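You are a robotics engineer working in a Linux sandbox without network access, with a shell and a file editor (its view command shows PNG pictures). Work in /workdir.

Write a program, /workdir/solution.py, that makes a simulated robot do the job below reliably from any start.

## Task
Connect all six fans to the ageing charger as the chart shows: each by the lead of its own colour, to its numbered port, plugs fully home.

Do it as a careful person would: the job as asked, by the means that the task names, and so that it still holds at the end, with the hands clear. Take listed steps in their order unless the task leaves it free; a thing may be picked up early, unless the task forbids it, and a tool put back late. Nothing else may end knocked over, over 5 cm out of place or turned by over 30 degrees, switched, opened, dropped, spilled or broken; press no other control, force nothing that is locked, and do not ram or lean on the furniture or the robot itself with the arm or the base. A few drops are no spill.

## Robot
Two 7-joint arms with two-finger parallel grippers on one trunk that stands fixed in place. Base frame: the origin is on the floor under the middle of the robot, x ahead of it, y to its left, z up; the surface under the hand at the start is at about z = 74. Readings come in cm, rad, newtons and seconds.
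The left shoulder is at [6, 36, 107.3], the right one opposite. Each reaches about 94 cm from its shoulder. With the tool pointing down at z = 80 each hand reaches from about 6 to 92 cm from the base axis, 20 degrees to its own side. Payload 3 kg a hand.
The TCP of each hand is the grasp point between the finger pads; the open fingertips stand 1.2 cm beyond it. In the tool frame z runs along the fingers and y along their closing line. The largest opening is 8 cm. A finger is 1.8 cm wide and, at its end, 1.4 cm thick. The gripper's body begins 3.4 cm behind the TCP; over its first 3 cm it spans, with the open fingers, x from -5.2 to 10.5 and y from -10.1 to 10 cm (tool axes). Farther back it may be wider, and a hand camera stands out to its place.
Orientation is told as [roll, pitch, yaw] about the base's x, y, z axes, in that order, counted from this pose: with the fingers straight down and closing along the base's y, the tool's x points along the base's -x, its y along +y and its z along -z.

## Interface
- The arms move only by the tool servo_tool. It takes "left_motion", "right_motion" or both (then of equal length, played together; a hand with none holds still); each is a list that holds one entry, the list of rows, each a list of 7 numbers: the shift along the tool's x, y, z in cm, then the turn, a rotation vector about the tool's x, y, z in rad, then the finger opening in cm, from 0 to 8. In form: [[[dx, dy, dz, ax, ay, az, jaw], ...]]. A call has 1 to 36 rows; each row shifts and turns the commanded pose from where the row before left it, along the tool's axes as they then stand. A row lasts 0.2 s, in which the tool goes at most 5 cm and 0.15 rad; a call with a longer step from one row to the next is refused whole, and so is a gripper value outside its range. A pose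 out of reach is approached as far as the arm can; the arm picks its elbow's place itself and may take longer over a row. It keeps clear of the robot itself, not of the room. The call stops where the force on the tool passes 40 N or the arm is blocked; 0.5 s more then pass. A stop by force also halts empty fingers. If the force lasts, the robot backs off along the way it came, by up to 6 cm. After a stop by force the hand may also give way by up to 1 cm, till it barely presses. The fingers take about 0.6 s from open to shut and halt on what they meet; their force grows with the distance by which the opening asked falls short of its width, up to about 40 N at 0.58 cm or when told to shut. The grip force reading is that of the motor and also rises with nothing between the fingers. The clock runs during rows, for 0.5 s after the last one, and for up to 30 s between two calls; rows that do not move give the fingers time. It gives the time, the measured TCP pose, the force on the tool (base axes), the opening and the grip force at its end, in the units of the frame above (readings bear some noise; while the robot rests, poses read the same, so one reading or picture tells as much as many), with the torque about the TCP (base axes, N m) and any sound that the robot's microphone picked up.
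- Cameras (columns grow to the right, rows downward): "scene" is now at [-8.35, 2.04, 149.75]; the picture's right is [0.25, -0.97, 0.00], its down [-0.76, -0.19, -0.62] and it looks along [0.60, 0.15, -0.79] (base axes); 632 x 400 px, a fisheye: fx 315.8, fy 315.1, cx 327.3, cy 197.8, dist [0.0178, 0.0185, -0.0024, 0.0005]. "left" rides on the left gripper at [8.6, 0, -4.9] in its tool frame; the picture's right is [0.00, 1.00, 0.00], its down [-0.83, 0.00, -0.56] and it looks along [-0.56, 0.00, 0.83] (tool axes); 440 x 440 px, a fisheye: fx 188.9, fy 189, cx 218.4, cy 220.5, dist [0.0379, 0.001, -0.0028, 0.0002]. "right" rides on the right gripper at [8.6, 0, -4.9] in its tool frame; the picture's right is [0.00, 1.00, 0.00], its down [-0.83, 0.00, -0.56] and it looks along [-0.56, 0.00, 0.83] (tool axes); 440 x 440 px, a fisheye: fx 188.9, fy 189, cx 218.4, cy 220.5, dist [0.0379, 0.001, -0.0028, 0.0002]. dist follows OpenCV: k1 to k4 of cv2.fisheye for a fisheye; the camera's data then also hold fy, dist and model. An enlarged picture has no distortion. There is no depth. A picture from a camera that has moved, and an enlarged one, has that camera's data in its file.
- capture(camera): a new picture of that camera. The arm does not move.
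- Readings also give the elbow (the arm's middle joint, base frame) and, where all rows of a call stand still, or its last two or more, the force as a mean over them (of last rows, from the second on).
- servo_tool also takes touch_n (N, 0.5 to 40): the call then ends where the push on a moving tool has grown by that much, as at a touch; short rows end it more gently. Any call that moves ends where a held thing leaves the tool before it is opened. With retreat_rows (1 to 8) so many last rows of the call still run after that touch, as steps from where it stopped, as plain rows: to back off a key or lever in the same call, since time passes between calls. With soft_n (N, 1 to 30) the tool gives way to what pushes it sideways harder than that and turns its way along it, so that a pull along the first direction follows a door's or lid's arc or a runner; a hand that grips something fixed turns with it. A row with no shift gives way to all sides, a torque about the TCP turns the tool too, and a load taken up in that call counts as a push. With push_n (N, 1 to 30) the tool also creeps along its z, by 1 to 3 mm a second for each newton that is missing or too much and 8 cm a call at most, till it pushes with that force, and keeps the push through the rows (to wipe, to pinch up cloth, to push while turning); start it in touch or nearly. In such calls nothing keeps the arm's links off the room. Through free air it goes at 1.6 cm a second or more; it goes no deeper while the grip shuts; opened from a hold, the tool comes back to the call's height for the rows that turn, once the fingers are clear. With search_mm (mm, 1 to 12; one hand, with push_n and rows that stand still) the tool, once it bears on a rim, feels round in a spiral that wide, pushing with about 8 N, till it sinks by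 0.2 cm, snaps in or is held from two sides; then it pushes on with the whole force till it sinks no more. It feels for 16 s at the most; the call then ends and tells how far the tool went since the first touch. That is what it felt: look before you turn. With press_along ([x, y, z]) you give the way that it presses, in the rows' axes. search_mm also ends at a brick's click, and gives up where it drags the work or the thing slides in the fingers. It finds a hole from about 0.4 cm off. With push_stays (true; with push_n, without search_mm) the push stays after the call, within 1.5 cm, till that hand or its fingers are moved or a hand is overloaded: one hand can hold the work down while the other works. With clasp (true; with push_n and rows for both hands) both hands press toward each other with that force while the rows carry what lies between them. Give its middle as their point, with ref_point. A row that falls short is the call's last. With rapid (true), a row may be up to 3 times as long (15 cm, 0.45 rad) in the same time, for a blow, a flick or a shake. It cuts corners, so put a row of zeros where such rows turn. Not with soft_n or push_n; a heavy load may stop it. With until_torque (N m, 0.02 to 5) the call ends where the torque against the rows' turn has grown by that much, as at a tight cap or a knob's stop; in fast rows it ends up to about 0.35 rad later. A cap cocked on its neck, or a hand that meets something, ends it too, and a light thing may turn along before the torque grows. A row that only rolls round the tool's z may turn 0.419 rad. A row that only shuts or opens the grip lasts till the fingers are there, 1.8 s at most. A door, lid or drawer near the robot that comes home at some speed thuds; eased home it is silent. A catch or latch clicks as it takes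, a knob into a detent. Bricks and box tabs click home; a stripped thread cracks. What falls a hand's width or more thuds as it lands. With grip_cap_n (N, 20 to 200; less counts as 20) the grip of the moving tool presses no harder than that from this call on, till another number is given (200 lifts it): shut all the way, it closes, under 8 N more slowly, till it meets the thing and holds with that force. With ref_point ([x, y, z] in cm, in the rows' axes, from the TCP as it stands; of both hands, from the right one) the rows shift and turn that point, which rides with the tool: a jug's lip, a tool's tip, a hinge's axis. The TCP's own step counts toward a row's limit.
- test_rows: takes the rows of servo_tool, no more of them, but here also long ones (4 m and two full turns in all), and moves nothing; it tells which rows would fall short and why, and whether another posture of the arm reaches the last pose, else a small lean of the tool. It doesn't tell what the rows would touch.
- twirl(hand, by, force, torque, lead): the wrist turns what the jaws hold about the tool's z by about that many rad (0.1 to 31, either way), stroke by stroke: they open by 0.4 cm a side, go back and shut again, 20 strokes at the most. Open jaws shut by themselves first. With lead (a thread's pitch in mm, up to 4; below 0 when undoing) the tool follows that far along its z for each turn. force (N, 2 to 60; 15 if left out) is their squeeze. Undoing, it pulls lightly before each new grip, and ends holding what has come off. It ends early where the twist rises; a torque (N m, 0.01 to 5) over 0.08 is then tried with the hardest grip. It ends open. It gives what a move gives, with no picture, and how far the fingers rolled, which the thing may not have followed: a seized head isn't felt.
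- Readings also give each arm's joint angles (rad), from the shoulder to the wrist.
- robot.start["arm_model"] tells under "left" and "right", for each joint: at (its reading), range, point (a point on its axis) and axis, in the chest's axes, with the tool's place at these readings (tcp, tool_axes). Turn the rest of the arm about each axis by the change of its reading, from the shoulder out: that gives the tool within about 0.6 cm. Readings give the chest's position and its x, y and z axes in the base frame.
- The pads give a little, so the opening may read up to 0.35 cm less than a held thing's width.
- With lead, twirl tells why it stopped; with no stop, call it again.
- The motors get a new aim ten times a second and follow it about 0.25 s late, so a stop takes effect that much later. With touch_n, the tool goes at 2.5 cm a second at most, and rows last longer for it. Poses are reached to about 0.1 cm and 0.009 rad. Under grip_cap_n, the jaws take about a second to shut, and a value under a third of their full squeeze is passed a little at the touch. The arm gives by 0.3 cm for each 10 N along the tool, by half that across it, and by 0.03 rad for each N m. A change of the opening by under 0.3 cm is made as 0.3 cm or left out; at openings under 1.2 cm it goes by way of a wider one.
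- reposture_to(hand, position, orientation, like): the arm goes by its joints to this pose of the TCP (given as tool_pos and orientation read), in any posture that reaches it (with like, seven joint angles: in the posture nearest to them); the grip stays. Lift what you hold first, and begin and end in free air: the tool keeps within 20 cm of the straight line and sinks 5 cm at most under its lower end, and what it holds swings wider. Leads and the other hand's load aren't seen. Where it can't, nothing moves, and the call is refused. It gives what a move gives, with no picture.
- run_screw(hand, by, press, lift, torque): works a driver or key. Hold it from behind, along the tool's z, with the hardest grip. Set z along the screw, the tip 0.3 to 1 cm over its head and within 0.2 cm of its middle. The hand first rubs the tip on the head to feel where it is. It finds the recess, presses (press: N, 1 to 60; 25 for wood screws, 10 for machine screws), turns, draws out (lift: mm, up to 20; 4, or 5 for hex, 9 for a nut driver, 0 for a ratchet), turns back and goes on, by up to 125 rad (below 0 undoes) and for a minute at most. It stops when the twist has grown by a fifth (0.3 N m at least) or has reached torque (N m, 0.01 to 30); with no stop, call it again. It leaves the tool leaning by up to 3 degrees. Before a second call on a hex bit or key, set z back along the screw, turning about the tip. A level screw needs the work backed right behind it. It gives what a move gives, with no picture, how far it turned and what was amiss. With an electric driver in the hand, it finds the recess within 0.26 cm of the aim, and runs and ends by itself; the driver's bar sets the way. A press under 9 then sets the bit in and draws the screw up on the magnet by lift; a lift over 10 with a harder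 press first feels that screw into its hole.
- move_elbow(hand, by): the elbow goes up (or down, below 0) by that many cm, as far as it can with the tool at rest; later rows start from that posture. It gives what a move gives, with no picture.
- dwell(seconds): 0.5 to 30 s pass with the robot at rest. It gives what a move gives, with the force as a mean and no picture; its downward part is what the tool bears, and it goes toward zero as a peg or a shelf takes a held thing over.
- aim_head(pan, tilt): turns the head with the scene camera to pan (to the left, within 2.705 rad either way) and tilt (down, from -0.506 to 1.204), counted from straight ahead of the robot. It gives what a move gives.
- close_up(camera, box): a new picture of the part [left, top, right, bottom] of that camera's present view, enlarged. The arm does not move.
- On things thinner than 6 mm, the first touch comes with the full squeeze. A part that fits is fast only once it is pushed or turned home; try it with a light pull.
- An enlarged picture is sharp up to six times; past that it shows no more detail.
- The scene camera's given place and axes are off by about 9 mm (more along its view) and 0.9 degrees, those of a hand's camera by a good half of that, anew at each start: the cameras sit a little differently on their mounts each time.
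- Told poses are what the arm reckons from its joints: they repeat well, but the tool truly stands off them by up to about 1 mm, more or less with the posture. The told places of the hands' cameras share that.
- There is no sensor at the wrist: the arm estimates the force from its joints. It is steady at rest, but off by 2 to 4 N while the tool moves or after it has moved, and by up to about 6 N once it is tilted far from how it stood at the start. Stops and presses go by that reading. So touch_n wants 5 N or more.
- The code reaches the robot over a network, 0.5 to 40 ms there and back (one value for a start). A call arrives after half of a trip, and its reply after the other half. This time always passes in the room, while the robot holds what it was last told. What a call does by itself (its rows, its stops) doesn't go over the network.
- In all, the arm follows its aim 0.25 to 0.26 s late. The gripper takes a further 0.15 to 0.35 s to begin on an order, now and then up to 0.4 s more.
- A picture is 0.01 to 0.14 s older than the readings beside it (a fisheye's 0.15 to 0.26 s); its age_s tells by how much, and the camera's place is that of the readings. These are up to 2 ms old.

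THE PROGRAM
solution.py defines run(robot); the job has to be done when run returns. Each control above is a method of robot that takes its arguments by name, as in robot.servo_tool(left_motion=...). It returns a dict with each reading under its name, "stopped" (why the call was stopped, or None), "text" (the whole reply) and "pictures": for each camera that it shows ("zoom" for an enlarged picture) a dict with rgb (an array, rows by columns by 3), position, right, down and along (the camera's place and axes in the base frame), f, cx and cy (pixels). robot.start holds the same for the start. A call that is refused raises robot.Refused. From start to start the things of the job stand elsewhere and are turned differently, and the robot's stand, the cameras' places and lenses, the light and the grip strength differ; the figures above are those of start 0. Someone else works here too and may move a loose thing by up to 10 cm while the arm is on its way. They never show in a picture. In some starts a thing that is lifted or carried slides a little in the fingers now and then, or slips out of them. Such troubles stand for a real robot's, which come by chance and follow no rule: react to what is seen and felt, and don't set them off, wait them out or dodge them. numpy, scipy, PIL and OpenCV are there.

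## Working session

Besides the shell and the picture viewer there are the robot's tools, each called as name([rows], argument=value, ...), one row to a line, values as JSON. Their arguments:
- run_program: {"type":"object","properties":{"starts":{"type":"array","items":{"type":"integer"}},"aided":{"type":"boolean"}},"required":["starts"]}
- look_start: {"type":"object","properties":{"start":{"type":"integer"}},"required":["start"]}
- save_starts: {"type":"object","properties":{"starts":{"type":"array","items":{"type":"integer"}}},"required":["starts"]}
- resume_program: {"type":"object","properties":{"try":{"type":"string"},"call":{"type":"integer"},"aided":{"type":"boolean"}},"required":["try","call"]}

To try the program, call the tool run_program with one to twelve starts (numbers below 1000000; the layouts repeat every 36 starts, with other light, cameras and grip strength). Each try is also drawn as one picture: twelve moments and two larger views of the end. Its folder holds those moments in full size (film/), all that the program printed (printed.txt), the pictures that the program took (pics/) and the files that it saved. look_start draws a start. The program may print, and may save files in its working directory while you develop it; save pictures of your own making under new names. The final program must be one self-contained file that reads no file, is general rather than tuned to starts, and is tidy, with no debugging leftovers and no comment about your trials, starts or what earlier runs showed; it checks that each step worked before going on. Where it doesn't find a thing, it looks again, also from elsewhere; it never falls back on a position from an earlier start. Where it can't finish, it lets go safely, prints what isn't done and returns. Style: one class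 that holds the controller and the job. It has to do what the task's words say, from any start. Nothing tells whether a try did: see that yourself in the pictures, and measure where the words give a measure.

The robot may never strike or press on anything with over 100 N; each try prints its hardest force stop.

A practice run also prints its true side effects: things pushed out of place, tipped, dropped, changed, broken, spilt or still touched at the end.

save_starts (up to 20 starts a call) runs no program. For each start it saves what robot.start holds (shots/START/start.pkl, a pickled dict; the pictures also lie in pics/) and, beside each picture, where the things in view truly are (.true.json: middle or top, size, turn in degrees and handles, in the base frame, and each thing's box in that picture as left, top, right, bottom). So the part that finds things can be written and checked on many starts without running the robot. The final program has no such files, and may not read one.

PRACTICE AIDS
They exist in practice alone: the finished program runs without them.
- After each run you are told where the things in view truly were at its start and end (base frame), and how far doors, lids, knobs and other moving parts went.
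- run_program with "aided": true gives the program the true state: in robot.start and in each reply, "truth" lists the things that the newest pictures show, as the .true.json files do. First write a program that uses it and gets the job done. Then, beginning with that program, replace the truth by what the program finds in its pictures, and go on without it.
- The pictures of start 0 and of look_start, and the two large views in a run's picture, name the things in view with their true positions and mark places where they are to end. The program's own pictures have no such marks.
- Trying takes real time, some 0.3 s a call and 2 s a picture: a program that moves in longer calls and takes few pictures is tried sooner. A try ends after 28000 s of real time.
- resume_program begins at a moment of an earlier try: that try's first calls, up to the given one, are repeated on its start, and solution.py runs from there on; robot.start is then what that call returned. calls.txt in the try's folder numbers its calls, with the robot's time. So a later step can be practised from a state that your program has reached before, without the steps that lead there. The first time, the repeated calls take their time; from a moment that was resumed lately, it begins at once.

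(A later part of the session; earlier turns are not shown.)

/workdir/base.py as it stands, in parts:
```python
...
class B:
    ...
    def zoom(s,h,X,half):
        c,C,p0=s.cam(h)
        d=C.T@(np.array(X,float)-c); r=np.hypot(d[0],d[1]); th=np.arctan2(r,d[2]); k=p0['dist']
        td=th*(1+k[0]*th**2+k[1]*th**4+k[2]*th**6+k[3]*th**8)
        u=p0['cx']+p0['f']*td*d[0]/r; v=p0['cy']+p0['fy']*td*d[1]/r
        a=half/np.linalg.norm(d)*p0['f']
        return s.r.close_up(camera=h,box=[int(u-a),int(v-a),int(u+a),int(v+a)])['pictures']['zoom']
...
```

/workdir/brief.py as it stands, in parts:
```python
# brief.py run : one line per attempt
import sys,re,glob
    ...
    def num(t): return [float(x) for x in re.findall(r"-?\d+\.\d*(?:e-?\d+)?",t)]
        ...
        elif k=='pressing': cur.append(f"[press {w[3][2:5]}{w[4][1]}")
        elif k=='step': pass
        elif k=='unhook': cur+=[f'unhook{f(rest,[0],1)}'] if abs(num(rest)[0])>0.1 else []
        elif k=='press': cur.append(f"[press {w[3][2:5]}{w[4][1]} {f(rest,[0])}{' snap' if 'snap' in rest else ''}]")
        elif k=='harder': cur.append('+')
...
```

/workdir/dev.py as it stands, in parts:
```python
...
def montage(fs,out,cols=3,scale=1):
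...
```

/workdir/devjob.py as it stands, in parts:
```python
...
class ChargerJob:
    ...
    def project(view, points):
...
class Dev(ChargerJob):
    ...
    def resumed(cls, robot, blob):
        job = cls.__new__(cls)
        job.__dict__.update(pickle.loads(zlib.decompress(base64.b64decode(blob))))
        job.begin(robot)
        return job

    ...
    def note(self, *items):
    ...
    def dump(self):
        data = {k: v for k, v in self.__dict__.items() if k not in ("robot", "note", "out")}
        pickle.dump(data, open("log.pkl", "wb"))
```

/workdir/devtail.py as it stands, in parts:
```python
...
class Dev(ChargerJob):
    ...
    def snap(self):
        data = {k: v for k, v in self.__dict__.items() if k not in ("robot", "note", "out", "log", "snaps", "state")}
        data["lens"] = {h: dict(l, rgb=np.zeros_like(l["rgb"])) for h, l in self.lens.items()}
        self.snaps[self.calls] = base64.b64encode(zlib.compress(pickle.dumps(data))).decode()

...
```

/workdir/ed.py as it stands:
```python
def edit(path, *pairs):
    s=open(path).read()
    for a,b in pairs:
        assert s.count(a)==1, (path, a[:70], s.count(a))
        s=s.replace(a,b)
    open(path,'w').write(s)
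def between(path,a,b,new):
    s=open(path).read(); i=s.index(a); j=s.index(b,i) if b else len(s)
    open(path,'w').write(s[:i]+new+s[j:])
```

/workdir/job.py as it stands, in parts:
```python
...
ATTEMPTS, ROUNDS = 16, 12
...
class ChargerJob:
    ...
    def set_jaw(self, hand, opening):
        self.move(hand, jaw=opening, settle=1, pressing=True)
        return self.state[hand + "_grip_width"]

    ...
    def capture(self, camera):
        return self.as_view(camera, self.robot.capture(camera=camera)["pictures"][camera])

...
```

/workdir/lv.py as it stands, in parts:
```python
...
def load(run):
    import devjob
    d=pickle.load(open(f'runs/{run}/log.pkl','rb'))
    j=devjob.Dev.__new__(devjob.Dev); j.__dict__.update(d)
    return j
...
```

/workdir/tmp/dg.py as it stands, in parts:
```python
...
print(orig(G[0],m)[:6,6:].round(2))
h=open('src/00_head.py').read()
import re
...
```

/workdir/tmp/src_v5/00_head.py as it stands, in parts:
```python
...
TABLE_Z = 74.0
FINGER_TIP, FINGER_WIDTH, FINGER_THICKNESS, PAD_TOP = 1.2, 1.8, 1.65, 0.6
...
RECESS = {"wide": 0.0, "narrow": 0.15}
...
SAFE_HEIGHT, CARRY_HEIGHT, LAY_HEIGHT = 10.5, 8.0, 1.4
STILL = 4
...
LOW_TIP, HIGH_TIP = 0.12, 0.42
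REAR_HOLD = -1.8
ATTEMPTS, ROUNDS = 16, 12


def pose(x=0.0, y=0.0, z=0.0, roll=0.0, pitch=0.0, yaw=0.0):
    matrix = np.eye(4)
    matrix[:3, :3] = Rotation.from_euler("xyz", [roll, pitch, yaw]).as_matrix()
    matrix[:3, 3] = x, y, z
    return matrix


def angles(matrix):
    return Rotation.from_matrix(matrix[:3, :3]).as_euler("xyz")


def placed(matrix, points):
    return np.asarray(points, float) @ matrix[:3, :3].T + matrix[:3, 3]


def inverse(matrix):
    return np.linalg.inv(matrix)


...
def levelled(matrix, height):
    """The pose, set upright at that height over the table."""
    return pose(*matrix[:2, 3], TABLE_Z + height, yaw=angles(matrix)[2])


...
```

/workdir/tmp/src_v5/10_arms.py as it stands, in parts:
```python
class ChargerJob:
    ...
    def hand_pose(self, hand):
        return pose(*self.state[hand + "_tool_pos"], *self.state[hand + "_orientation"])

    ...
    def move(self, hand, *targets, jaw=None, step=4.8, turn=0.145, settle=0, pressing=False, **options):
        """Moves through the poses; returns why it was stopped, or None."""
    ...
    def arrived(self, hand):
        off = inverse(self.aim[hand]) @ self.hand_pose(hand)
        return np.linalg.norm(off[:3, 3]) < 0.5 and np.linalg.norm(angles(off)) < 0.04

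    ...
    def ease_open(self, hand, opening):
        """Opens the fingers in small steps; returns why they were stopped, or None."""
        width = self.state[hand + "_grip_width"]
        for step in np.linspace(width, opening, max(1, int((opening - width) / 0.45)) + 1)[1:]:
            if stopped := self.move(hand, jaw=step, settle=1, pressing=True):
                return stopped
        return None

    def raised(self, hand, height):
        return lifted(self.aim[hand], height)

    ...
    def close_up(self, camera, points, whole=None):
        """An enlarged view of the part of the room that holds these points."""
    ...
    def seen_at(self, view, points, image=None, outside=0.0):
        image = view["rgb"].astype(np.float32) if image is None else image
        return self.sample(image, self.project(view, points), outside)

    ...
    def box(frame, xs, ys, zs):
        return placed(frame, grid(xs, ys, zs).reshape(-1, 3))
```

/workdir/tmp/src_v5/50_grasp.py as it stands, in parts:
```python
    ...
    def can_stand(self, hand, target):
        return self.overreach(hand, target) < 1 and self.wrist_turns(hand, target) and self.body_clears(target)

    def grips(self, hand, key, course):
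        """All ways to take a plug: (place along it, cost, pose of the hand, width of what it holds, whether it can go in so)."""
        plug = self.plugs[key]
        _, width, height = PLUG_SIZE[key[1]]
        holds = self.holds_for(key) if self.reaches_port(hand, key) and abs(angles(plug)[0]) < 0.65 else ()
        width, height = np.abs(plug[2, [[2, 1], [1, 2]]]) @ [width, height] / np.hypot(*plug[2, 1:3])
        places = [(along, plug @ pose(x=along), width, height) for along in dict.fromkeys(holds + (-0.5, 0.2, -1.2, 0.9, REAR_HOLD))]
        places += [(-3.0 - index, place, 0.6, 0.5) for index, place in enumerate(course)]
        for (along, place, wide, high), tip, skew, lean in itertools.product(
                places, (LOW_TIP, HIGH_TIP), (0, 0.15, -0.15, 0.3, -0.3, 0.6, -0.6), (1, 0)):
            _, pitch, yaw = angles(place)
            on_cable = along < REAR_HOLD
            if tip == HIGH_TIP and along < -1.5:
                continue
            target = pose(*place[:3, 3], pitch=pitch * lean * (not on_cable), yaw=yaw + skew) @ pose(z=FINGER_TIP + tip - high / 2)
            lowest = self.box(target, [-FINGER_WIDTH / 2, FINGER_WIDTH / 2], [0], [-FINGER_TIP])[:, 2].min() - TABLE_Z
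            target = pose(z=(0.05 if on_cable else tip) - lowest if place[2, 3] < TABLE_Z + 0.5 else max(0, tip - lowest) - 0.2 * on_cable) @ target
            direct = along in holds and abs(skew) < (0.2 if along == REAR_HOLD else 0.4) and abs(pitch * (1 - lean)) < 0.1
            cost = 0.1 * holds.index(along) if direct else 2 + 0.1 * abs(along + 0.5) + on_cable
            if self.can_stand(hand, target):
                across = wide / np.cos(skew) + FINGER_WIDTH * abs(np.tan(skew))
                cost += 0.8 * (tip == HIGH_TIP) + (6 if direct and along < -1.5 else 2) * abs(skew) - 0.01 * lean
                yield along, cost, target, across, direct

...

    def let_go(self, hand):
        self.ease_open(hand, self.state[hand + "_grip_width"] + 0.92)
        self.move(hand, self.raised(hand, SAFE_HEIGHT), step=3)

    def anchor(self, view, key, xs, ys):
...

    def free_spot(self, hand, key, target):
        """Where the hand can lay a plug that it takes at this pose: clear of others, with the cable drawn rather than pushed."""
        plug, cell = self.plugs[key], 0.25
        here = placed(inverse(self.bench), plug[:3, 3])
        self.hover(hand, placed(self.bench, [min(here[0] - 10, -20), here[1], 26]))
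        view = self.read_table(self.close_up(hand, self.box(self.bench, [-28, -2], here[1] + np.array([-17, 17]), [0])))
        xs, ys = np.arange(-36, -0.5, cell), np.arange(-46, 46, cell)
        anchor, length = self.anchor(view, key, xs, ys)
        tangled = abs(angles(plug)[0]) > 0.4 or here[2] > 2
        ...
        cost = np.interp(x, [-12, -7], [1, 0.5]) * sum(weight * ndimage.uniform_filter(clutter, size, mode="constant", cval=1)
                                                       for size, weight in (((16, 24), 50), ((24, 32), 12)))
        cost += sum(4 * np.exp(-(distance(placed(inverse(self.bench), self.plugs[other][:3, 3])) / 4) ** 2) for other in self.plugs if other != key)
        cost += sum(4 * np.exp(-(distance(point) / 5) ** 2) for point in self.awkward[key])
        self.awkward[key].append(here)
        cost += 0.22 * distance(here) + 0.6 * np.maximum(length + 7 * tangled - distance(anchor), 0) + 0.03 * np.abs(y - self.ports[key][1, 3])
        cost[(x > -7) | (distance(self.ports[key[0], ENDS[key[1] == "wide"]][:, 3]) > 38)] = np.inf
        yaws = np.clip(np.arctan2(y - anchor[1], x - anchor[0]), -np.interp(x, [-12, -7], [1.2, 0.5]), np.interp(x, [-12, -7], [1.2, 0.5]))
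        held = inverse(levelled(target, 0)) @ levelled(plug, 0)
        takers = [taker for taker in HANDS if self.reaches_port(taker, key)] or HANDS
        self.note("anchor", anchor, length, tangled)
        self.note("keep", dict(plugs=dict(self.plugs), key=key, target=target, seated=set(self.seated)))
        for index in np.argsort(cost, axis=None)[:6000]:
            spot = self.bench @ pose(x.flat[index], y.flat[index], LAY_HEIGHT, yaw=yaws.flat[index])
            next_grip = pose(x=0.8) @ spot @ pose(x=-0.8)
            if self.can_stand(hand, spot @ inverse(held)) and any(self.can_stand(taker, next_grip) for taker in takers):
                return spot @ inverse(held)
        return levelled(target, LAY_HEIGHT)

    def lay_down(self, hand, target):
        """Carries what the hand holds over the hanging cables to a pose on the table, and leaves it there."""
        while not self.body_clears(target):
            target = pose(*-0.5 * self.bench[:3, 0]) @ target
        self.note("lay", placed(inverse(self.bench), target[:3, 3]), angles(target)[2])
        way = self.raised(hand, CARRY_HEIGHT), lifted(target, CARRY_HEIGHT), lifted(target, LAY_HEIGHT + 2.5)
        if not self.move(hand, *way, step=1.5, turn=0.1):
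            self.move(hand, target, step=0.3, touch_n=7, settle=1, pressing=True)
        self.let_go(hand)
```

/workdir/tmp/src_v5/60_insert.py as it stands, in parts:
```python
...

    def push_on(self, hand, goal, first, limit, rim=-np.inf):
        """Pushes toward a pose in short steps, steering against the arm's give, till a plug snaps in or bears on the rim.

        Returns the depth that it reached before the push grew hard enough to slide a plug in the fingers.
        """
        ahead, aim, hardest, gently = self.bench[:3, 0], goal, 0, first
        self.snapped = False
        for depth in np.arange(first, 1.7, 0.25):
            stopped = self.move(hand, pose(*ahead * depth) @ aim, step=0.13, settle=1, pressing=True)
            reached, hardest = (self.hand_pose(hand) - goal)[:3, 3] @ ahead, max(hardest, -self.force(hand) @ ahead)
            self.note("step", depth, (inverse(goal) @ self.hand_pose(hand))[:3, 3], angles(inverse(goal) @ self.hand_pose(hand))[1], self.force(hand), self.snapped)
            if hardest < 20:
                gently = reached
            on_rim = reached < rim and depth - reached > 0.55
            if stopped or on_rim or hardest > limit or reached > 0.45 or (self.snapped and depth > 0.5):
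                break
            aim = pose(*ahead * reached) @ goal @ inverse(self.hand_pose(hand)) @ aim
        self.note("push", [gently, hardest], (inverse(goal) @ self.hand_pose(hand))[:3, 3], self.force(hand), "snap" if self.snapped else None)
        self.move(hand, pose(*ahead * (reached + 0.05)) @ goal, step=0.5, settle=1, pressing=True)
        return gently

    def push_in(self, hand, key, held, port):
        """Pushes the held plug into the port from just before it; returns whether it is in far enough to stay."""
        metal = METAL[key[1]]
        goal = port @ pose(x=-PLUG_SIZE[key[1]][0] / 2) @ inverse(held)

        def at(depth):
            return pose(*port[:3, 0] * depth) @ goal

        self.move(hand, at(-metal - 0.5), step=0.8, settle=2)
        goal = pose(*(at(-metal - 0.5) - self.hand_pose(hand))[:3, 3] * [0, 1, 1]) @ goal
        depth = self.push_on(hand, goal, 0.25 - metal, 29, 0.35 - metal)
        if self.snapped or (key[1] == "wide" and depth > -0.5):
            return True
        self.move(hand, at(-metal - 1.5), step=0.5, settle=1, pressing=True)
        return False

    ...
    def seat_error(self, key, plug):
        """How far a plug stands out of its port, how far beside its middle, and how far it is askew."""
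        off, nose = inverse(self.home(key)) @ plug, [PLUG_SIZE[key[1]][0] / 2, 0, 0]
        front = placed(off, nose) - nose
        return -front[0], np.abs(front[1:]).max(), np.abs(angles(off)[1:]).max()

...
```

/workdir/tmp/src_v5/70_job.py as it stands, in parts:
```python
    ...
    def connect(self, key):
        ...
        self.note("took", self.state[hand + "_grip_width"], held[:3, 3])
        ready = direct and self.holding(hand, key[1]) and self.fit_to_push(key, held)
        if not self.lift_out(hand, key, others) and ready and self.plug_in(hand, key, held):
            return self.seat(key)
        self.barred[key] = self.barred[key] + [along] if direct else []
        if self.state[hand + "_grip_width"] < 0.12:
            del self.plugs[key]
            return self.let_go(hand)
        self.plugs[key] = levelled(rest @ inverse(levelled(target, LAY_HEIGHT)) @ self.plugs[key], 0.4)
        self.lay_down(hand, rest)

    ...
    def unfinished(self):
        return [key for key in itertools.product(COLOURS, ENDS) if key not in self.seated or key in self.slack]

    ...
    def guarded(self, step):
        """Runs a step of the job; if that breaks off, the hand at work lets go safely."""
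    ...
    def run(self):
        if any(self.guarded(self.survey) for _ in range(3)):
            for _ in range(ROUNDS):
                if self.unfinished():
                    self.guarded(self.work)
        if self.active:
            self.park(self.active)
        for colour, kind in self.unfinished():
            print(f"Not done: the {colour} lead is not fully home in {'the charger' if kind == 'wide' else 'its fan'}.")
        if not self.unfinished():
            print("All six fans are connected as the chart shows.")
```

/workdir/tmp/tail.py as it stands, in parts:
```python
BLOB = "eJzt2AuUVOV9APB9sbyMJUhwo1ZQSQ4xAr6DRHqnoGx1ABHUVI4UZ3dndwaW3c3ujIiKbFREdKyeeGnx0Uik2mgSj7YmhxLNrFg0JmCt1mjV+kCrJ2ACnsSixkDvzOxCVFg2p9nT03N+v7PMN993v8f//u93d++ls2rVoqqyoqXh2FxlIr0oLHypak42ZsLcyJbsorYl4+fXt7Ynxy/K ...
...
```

View /workdir/tmp/m.png

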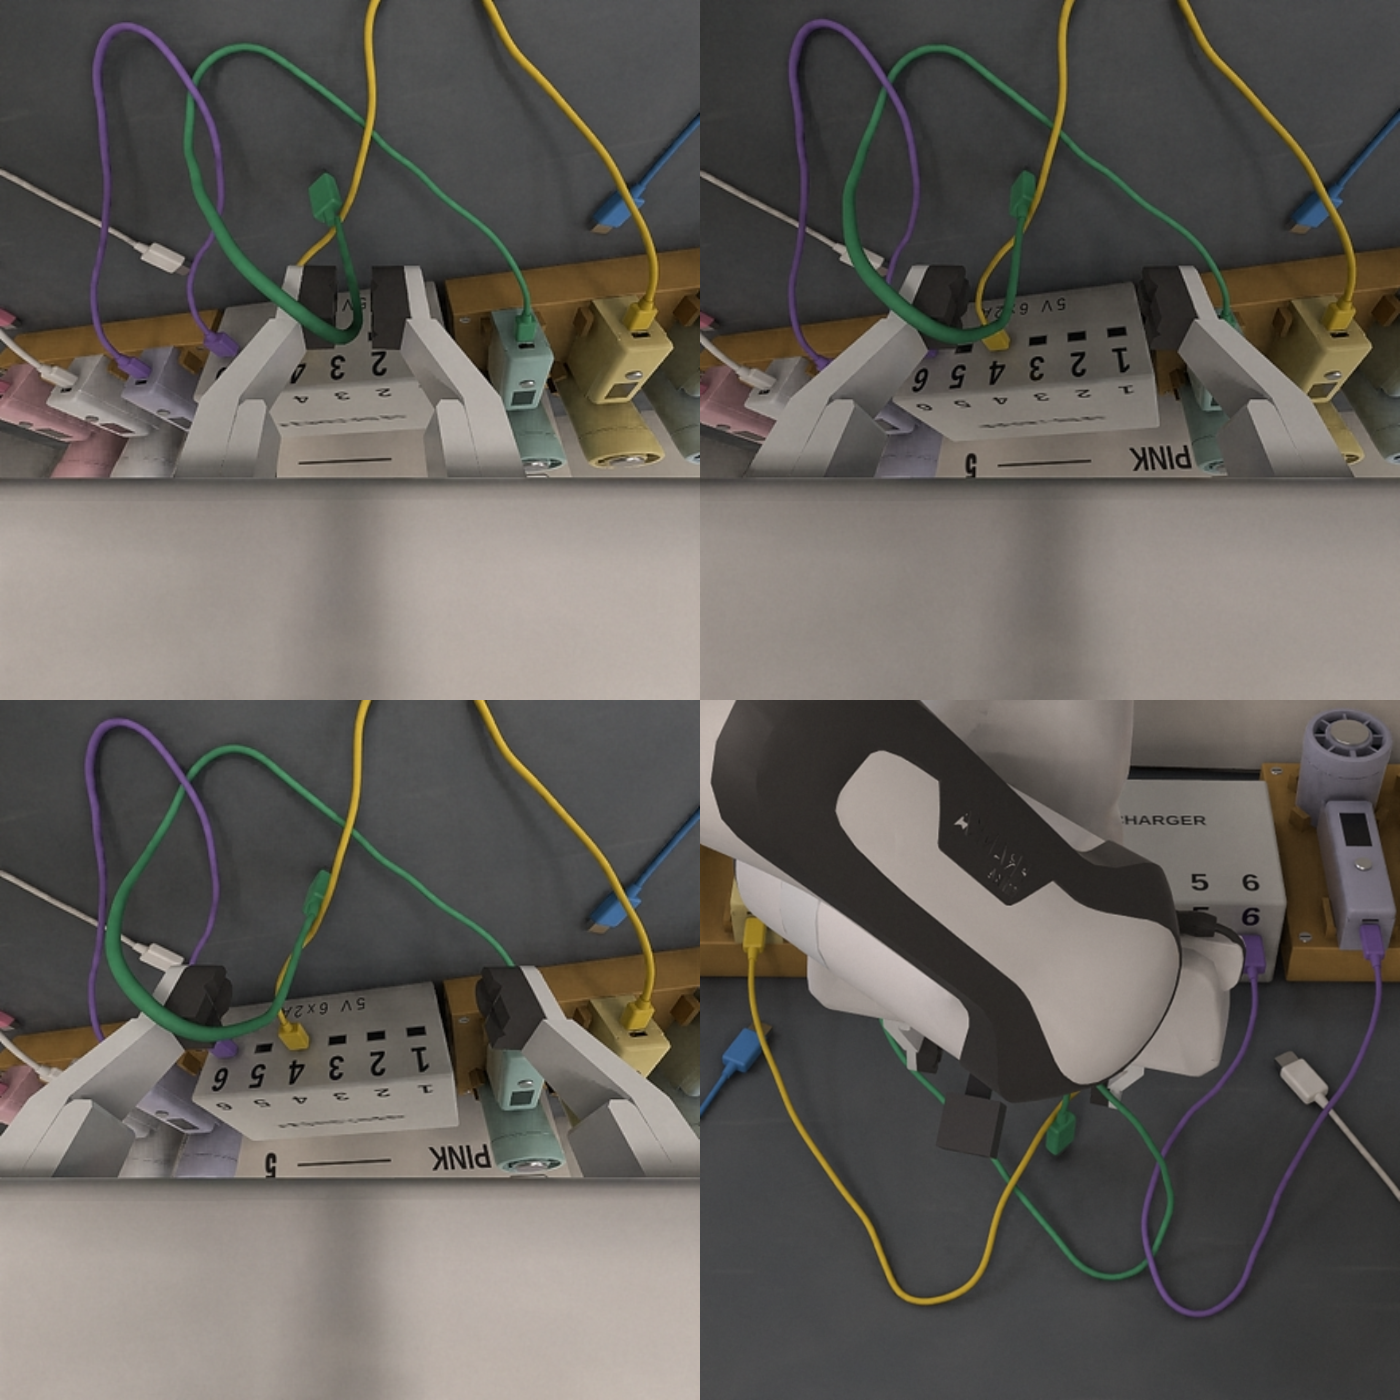

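```bash
cd /workdir && cat ed.py && python3 - <<'E'
from ed import *
edit('src/00_head.py',
 ('REAR_HOLD = -1.8\n','REAR_HOLD = -1.8\nSKEWS = (0, 0.15, -0.15, 0.3, -0.3, 0.6, -0.6, 0.85, -0.85, 1.1, -1.1)\n'))
edit('src/10_arms.py',
 ('np.linalg.norm(off[:3, 3]) < 0.5 and','np.linalg.norm(off[:3, 3]) < 0.85 and'))
edit('src/50_grasp.py',
 ('''        for (along, place, wide, high), tip, skew, lean in itertools.product(
                places, (LOW_TIP, HIGH_TIP), (0, 0.15, -0.15, 0.3, -0.3, 0.6, -0.6), (1, 0)):
''','''        for (along, place, wide, high), tip, skew, lean in itertools.product(places, (LOW_TIP, HIGH_TIP), SKEWS, (1, 0)):
'''),
 ('''            if tip == HIGH_TIP and along < -1.5:
''','''            if (tip == HIGH_TIP and along < -1.5) or (abs(skew) > 0.7 and not on_cable and abs(along) > 0.6):
'''),
 ('''2 + 0.1 * abs(along + 0.5) + on_cable
''','''2 + 0.1 * abs(along + 0.5) + on_cable * -along / 3
'''),
 ('''(6 if direct and along < -1.5 else 2) * abs(skew)''','''(6 if direct and along < -1.5 else 2 if direct else 1.4) * abs(skew)'''),
 ('''    def let_go(self, hand):
        self.ease_open(hand, self.state[hand + "_grip_width"] + 0.92)
        self.move(hand, self.raised(hand, SAFE_HEIGHT), step=3)
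''','''    def hooked_side(self, hand):
        """The side of the finger whose dark pad has a cable lying on its top, or zero."""
        half, sides = self.state[hand + "_grip_width"] / 2, (1, -1)
        view = self.close_up(hand, self.box(self.hand_pose(hand), [-1, 1], [-half - 1.5, half + 1.5], [PAD_TOP]))
        tops = [self.box(view["hand"], np.arange(-0.7, 0.6, 0.05), side * (half + np.arange(0.3, 0.8, 0.05)), [PAD_TOP]) for side in sides]
        rgb = self.seen_at(view, np.array(tops), cv2.blur(view["rgb"].astype(np.float32), (3, 3)))
        dark = np.percentile(rgb, 25, (0, 1))
        covered = ((rgb - dark).max(2) > 0.7 * dark.mean() + 8).mean(1)
        self.note("pads", covered, dark)
        return sides[covered.argmax()] if covered.max() > 0.12 else 0

    def let_go(self, hand):
        """Opens the fingers, rises, and tips off any cable that has caught on one of them."""
        self.ease_open(hand, self.state[hand + "_grip_width"] + 0.92)
        self.move(hand, self.raised(hand, SAFE_HEIGHT), step=3)
        upright = levelled(self.aim[hand], self.aim[hand][2, 3] - TABLE_Z)
        for shift in (3, 5, 7, 7):
            side = self.hooked_side(hand)
            if not side:
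                break
            self.move(hand, upright @ pose(y=side * shift, roll=side * 0.55), jaw=8, step=1.5, settle=STILL)
            self.move(hand, upright @ pose(y=side * shift), settle=2)
            self.in_doubt = True
'''),
 ('''        held = inverse(levelled(target, 0)) @ levelled(plug, 0)
        takers''','''        takers'''),
 ('''            next_grip = pose(x=0.8) @ spot @ pose(x=-0.8)
            if self.can_stand(hand, spot @ inverse(held)) and any(self.can_stand(taker, next_grip) for taker in takers):
                return spot @ inverse(held)
''','''            next_grips = [pose(x=0.8) @ pose(*spot[:3, 3], yaw=yaw) @ pose(x=-0.8) for yaw in (angles(spot)[2], np.clip(angles(plug)[2], -1.3, 1.3))]
            rest = spot @ pose(x=-self.trail(key, target))
            if self.can_stand(hand, rest) and any(all(self.can_stand(taker, grip) for grip in next_grips) for taker in takers):
                return rest
'''),
 ('''    def free_spot(self''','''    def trail(self, key, target):
        """How far ahead of the fingers a plug lies once they have shut at this pose."""
        x, y, _ = placed(inverse(target), self.plugs[key][:3, 3])
        return np.copysign(np.hypot(x, y), x)

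    def free_spot(self'''),
 ('''            self.move(hand, target, step=0.3, touch_n=7, settle=1, pressing=True)
        self.let_go(hand)''','''            self.move(hand, pose(z=0.4) @ target, step=0.3, touch_n=7, settle=1, pressing=True)
        self.let_go(hand)'''),
)
edit('src/70_job.py',
 ('levelled(rest @ inverse(levelled(target, LAY_HEIGHT)) @ self.plugs[key], 0.4)','levelled(rest @ pose(x=self.trail(key, target)), 0.4)'))
between('src/60_insert.py','    def push_on(','    def push_in(','''    def push_on(self, hand, goal, first, limit, rim=-np.inf):
        """Pushes toward a pose in short steps, steering against the arm's give, till a plug snaps in or bears on the rim.

        Returns the depth that it reached before the push grew hard enough to slide a plug in the fingers.
        """
        ahead, trim, hardest, gently = self.bench[:3, 0], np.zeros(3), 0, first
        self.snapped = False
        for depth in np.arange(first, 1.9, 0.25):
            force = self.force(hand)
            miss = (goal - self.hand_pose(hand))[:3, 3] + 0.02 * (force - np.clip(force, -3, 3))
            trim += 0.75 * (miss - ahead * (miss @ ahead))
            stopped = self.move(hand, pose(*ahead * depth + trim) @ goal, step=0.13, settle=1, pressing=True)
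            reached, hardest = (self.hand_pose(hand) - goal)[:3, 3] @ ahead, max(hardest, -self.force(hand) @ ahead)
            self.note("step", depth, (inverse(goal) @ self.hand_pose(hand))[:3, 3], angles(inverse(goal) @ self.hand_pose(hand))[1], self.force(hand), self.snapped)
            if hardest < 20:
                gently = reached
            if stopped or hardest > (11.5 if reached < rim else limit) or reached > 0.45 or (self.snapped and depth > 0.5):
                break
        self.note("push", [gently, hardest], (inverse(goal) @ self.hand_pose(hand))[:3, 3], self.force(hand), "snap" if self.snapped else None)
        self.move(hand, pose(*ahead * (reached + 0.05)) @ goal, step=0.5, settle=1, pressing=True)
        return gently

''')
edit('src/60_insert.py',
 ('''        goal = pose(*(at(-metal - 0.5) - self.hand_pose(hand))[:3, 3] * [0, 1, 1]) @ goal
        depth = self.push_on(hand, goal, 0.25 - metal, 29, 0.35 - metal)
''','''        depth = self.push_on(hand, goal, -metal, 25, 0.18 - metal)
'''),
 ('''        return -front[0], np.abs''','''        return -front[0] - RECESS[key[1]], np.abs'''))
E
cat > t6.py <<'E'


def run(robot):
    job = Dev.resumed(robot, BLOB)
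    hand = "left"
    job.aim[hand] = job.hand_pose(hand)
    job.jaw[hand] = job.state["left_grip_width"]
    try:
        job.let_go(hand)
    finally:
        job.dump()
E
python3 mkres.py 029_start46 297 t6.py
```

```text
def edit(path, *pairs):
    s=open(path).read()
    for a,b in pairs:
        assert s.count(a)==1, (path, a[:70], s.count(a))
        s=s.replace(a,b)
    open(path,'w').write(s)
def between(path,a,b,new):
    s=open(path).read(); i=s.index(a); j=s.index(b,i) if b else len(s)
    open(path,'w').write(s[:i]+new+s[j:])
[29, 56, 82, 108, 150, 171, 196, 221, 247, 272, 297, 329, 373, 393, 431, 457, 480, 504, 551, 568, 590, 610, 618, 639, 661, 693, 700, 733, 740, 753, 779, 803, 831]
```

resume_program(try="runs/029_start46", call=297)

```text
start 46: the program ran to its end; ended at 398 s after 7 calls; force stops 0; side effects: none; picture: runs/031_start46/film.png
truly, at the start (base frame, cm): blue charge lead middle [45.5, 21.7, 74.2]; blue wide plug middle [57.1, 13.9, 74.4], turned -116.0 degrees; blue narrow plug middle [58.8, 17.5, 74.4], turned -116.0 degrees; yellow charge lead middle [43.0, 8.3, 74.2]; yellow wide plug middle [56.7, 5.7, 74.4], turned -92.0 degrees; yellow narrow plug middle [56.8, 9.7, 74.4], turned -92.0 degrees; green charge lead middle [44.1, -1.9, 74.3]; green wide plug middle [58.2, -2.3, 74.4], turned -86.0 degrees; green narrow plug middle [57.3, 1.4, 74.4], turned -74.0 degrees; purple charge lead middle [45.0, -8.1, 74.2]; purple wide plug middle [58.2, -9.9, 74.4], turned -93.0 degrees; purple narrow plug middle [57.9, -13.7, 74.4], turned -101.0 degrees; white charge lead middle [44.2, -27.1, 74.2]; white wide plug middle [55.1, -18.4, 74.4], turned -60.0 degrees; white narrow plug middle [57.1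, -21.8, 74.4], turned -60.0 degrees; pink charge lead middle [45.5, -41.6, 74.2]
truly, at the end (base frame, cm): blue charge lead middle [47.0, 21.7, 75.3]; blue wide plug middle [57.1, 13.9, 74.4], turned -116.0 degrees; blue narrow plug middle [61.9, 20.5, 79.0], turned -90.0 degrees; yellow charge lead middle [49.7, 2.6, 76.2]; yellow wide plug middle [61.7, -9.5, 78.0], turned -90.0 degrees; yellow narrow plug middle [61.9, 13.4, 79.0], turned -89.0 degrees; green charge lead middle [49.1, -2.0, 77.8]; green wide plug middle [49.8, -4.5, 75.4], turned -22.0 degrees; green narrow plug middle [61.9, 6.5, 79.0], turned -90.0 degrees; purple charge lead middle [49.2, -15.0, 76.3]; purple wide plug middle [61.7, -15.5, 78.1], turned -90.0 degrees; purple narrow plug middle [61.7, -22.6, 79.0], turned -90.0 degrees; white charge lead middle [46.3, -29.0, 75.2]; white wide plug middle [55.1, -18.4, 74.4], turned -60.0 degrees; white narrow plug middle [61.8, -29.6, 79.0], turned -90.0 degrees; pink charge lead middle [47.4, -38.7, 75.3]
```

```bash
cd /workdir && cat runs/031_start46/notes.txt; cat > tmp/last.py <<'E'
import glob,sys,numpy as np,cv2,os
from PIL import Image
from dev import montage
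run,n,size,cols=sys.argv[1],int(sys.argv[2]),int(sys.argv[3]),int(sys.argv[4])
fs=sorted(glob.glob(f'runs/{run}/pics/*zoom.png'),key=lambda f:int(os.path.basename(f).split('_')[0]))[-n:]
fs+=sorted(glob.glob(f'runs/{run}/film/*.png'))[-1:]
ims=[]
for f in fs:
    im=np.array(Image.open(f).convert('RGB')); k=size/max(im.shape[:2]); ims.append(cv2.resize(im,None,fx=k,fy=k))
montage(ims,'tmp/m.png',cols=cols)
E
PYTHONPATH=$PYTHONPATH:. python3 tmp/last.py 031_start46 2 500 3
```

```text
394 #301 pads [0.1   0.238] [39.368 37.381 34.642]
398 #304 pads [0.112 0.   ] [50.186 46.819 44.235]
```

View /workdir/tmp/m.png

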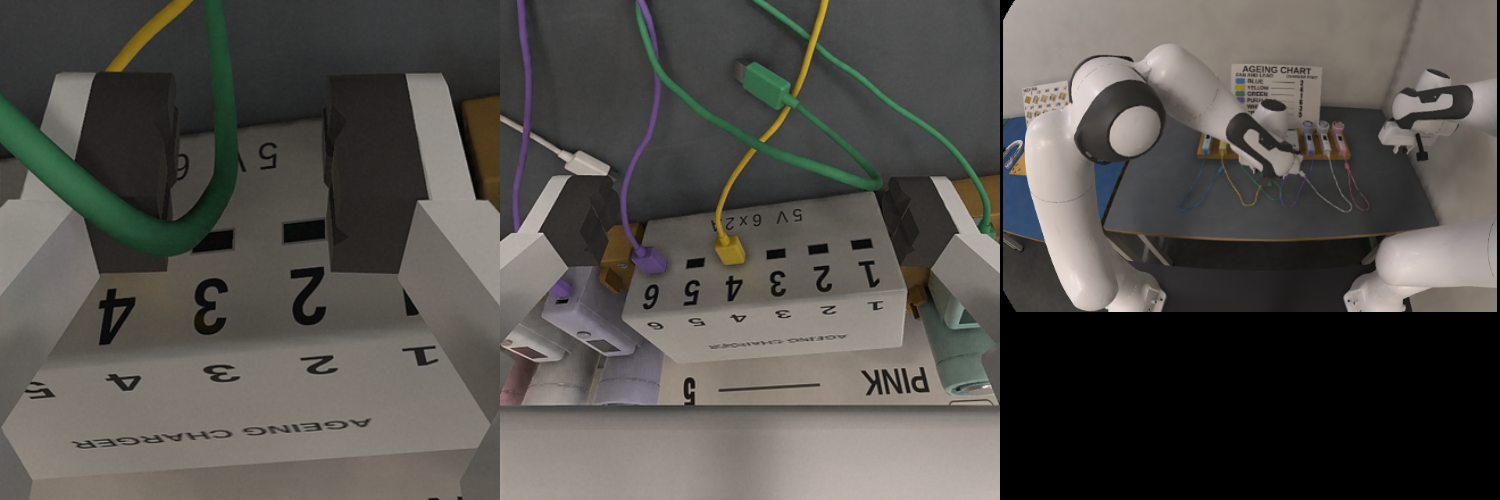

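```bash
cd /workdir && cat lv.py | head -30; cat > tmp/p1.py <<'E'
from lv import *
from devjob import *
import sys
def test(j,view,half,lo,hi,x0=-0.7,x1=0.6):
    tops=[j.box(view["hand"], np.arange(x0,x1,0.05), side*(half+np.arange(lo,hi,0.05)),[PAD_TOP]) for side in (1,-1)]
    rgb=j.seen_at(view,np.array(tops),cv2.blur(view["rgb"].astype(np.float32),(3,3)))
    dark=np.percentile(rgb,25,(0,1))
    return ((rgb-dark).max(2)>0.7*dark.mean()+8).mean(1),tops,dark.mean()
ims=[]
for run in sorted(os.path.basename(r) for r in glob.glob('runs/02[6-9]_*')+glob.glob('runs/031_*')):
    j=load(run)
    vs=[v for v in j.log if 'held' in v] if not run.startswith('031') else j.log
    out=[]
    for lo,hi in((0.3,0.8),(0.2,0.6),(0.15,0.5)):
        c=np.array([test(j,v,v['width']/2+0.04,lo,hi)[0] for v in vs]); out.append(np.round(c.max(0),2))
    print(run,len(vs),*out,round(test(j,vs[0],vs[0]['width']/2,.2,.6)[2]))
    for v in vs[:1+run.startswith('031')]:
        im=v['rgb'].copy()
        for p in j.project(v,np.concatenate(test(j,v,v['width']/2+.04,.2,.6)[1]))[::3]: cv2.circle(im,tuple(int(x) for x in p),1,(255,0,0),-1)
        k=260/max(im.shape[:2]); ims.append(cv2.resize(im,None,fx=k,fy=k,interpolation=cv2.INTER_AREA))
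montage(ims[-12:],'tmp/m.png',cols=6)
E
PYTHONPATH=$PYTHONPATH:. python3 tmp/p1.py
```

```text
import pickle,glob,numpy as np,importlib,sys
from dev import montage
def load(run):
    import devjob
    d=pickle.load(open(f'runs/{run}/log.pkl','rb'))
    j=devjob.Dev.__new__(devjob.Dev); j.__dict__.update(d)
    return j
def views(j,tag,cam=None): return [v for v in j.log if v['tag'].startswith(tag) and cam in (None,v['camera'])]
import json,cv2
def truth(s):
    th={}
    for f in glob.glob(f'shots/{s}/pics/*.true.json'):
        for t in json.load(open(f))['things']: th[t['name']]=t
    return th
def draw(j,v,plug,kind,like=None):
    im=v['rgb'].copy() if like is None else np.dstack([(np.clip(like,0,1)*255).astype(np.uint8)]*3).copy()
    from devjob import placed
    pts,n=j.outline(v,plug,kind)
    for p in j.project(v,placed(plug,pts)): cv2.circle(im,(int(round(p[0]*16)),int(round(p[1]*16))),12,(255,0,0),-1,cv2.LINE_AA,4)
    return imTraceback (most recent call last):
  File "/workdir/tmp/p1.py", line 10, in <module>
    for run in sorted(os.path.basename(r) for r in glob.glob('runs/02[6-9]_*')+glob.glob('runs/031_*')):
               ~~~~~~^^^^^^^^^^^^^^^^^^^^^^^^^^^^^^^^^^^^^^^^^^^^^^^^^^^^^^^^^^^^^^^^^^^^^^^^^^^^^^^^^^
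  File "/workdir/tmp/p1.py", line 10, in <genexpr>
    for run in sorted(os.path.basename(r) for r in glob.glob('runs/02[6-9]_*')+glob.glob('runs/031_*')):
                      ^^
NameError: name 'os' is not defined. Did you forget to import 'os'?
```

View /workdir/tmp/m.png

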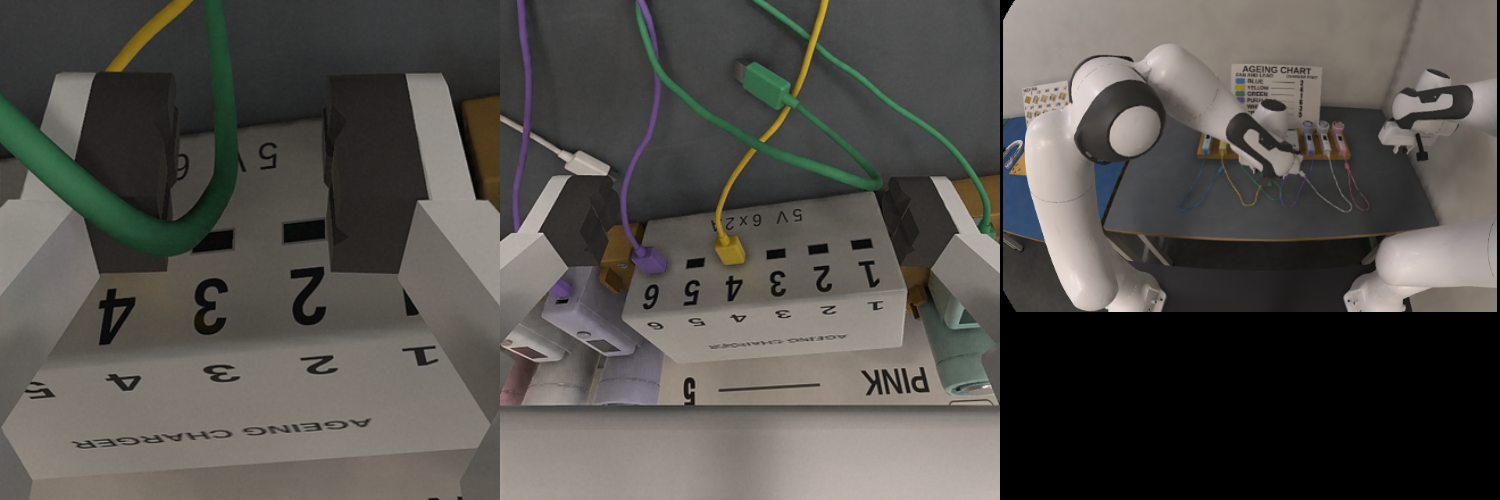

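```bash
cd /workdir && sed -i 's/^import sys$/import sys,os/' tmp/p1.py && PYTHONPATH=$PYTHONPATH:. python3 tmp/p1.py
```

```text
026_start13 12 [0.1 0. ] [0. 0.] [0. 0.] 31
026_start3 12 [0.  0.2] [0. 0.] [0. 0.] 43
026_start6 12 [0.1 0.3] [0. 0.] [0. 0.] 37
026_start9 12 [0.32 0.1 ] [0.08 0.07] [0.08 0.08] 43
027_start10 14 [0.07 0.  ] [0. 0.] [0. 0.] 38
027_start11 19 [0.  0.2] [0. 0.] [0. 0.] 34
027_start12 16 [0.2 0.1] [0. 0.] [0. 0.] 44
027_start14 14 [0.15 0.13] [0. 0.] [0. 0.] 35
027_start16 16 [0.1 0.2] [0. 0.] [0. 0.] 33
027_start17 14 [0.2 0.2] [0. 0.] [0. 0.] 34
028_start11 12 [0.  0.2] [0. 0.] [0. 0.] 32
028_start14 12 [0.2 0.1] [0. 0.] [0. 0.] 39
028_start16 13 [0.01 0.2 ] [0. 0.] [0. 0.] 33
028_start17 12 [0.1 0.2] [0. 0.] [0. 0.] 33
029_start36 12 [0.  0.1] [0. 0.] [0. 0.] 31
029_start37 12 [0.  0.1] [0. 0.] [0. 0.] 35
029_start39 12 [0.  0.1] [0. 0.] [0. 0.] 47
029_start46 19 [0.2  0.19] [0. 0.] [0. 0.] 29
029_start48 12 [0.1 0. ] [0. 0.] [0. 0.] 30
029_start49 12 [0.08 0.1 ] [0. 0.] [0. 0.] 31
031_start46 2 [0.2  0.21] [0.   0.29] [0.  0.3] 37
```

```bash
cd /workdir && python3 - <<'E'
from ed import *
edit('src/50_grasp.py',
 ('np.arange(0.3, 0.8, 0.05)','np.arange(0.2, 0.6, 0.05)'),
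 ('covered.max() > 0.12','covered.max() > 0.1'),
 ('''            self.move(hand, pose(z=0.4) @ target, step=0.3, touch_n=7, settle=1, pressing=True)
''','''            self.move(hand, pose(z=0.4) @ target, step=0.3, touch_n=7, settle=1, pressing=True)
        if self.state[hand + "_grip_width"] < 0.6:
            self.set_jaw(hand, 4.5)
'''))
edit('src/70_job.py',
 ('''                if self.unfinished():
                    self.guarded(self.work)''','''                if any(self.attempts[key] < ATTEMPTS for key in self.unfinished()):
                    self.guarded(self.work)'''))
edit('brief.py',("        elif k=='step': pass\n","        elif k=='step': pass\n        elif k=='pads': cur+=[f'[PADS {f(rest,[0,1])}]'] if max(num(rest)[:2])>0.03 else []\n"))
E
cat > t7.py <<'E'


def run(robot):
    job = Dev.resumed(robot, BLOB)
    job.survey = lambda: True
    t0 = time.time()
    try:
        job.run()
        job.tag = "end"
        job.close_up("scene", job.box(job.bench, [-30, 5], [-36, 36], [0]), job.capture("scene"))
        print("seated", len(job.seated), "attempts", sum(job.attempts.values()), "real", round(time.time() - t0))
    finally:
        del job.survey
        job.dump()
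E
sed -i 's/if k not in ("robot", "note", "out", "log", "snaps", "state")/if k not in ("robot", "note", "out", "log", "snaps", "state", "survey")/' devtail.py
python3 mkres.py 029_start46 272 t7.py
```

```text
[29, 56, 82, 108, 150, 171, 196, 221, 247, 272, 297, 329, 373, 393, 431, 457, 480, 504, 551, 568, 590, 610, 618, 639, 661, 693, 700, 733, 740, 753, 779, 803, 831]
```

resume_program(try="runs/029_start46", call=272)

```text
start 46: the program ran to its end; ended at 1629 s after 999 calls; force stops 18, the hardest at 58 N; side effects: none; picture: runs/032_start46/film.png
truly, at the start (base frame, cm): blue charge lead middle [45.5, 21.7, 74.2]; blue wide plug middle [57.1, 13.9, 74.4], turned -116.0 degrees; blue narrow plug middle [58.8, 17.5, 74.4], turned -116.0 degrees; yellow charge lead middle [43.0, 8.3, 74.2]; yellow wide plug middle [56.7, 5.7, 74.4], turned -92.0 degrees; yellow narrow plug middle [56.8, 9.7, 74.4], turned -92.0 degrees; green charge lead middle [44.1, -1.9, 74.3]; green wide plug middle [58.2, -2.3, 74.4], turned -86.0 degrees; green narrow plug middle [57.3, 1.4, 74.4], turned -74.0 degrees; purple charge lead middle [45.0, -8.1, 74.2]; purple wide plug middle [58.2, -9.9, 74.4], turned -93.0 degrees; purple narrow plug middle [57.9, -13.7, 74.4], turned -101.0 degrees; white charge lead middle [44.2, -27.1, 74.2]; white wide plug middle [55.1, -18.4, 74.4], turned -60.0 degrees; white narrow plug middle [57.1, -21.8, 74.4], turned -60.0 degrees; pink charge lead middle [45.5, -41.6, 74.2]
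truly, at the end (base frame, cm): blue charge lead middle [50.0, 8.6, 75.8]; blue wide plug middle [61.7, -3.5, 78.1], turned -92.0 degrees; blue narrow plug middle [61.9, 20.5, 79.0], turned -90.0 degrees; yellow charge lead middle [53.6, 1.6, 75.8]; yellow wide plug middle [61.7, -9.4, 78.0], turned -93.0 degrees; yellow narrow plug middle [61.9, 13.4, 79.0], turned -90.0 degrees; green charge lead middle [50.4, 2.2, 77.2]; green wide plug middle [61.8, -0.5, 78.0], turned 90.0 degrees; green narrow plug middle [61.9, 6.4, 79.0], turned -89.0 degrees; purple charge lead middle [55.2, -9.9, 76.2]; purple wide plug middle [61.7, -15.6, 78.0], turned -89.0 degrees; purple narrow plug middle [61.7, -22.4, 79.0], turned -92.0 degrees; white charge lead middle [49.7, -18.1, 75.6]; white wide plug middle [61.7, -6.6, 77.9], turned -88.0 degrees; white narrow plug middle [61.8, -29.5, 79.0], turned -90.0 degrees; pink charge lead middle [53.0, -24.4, 77.0]
All six fans are connected as the chart shows.
seated 12 attempts 48 real 1315
```

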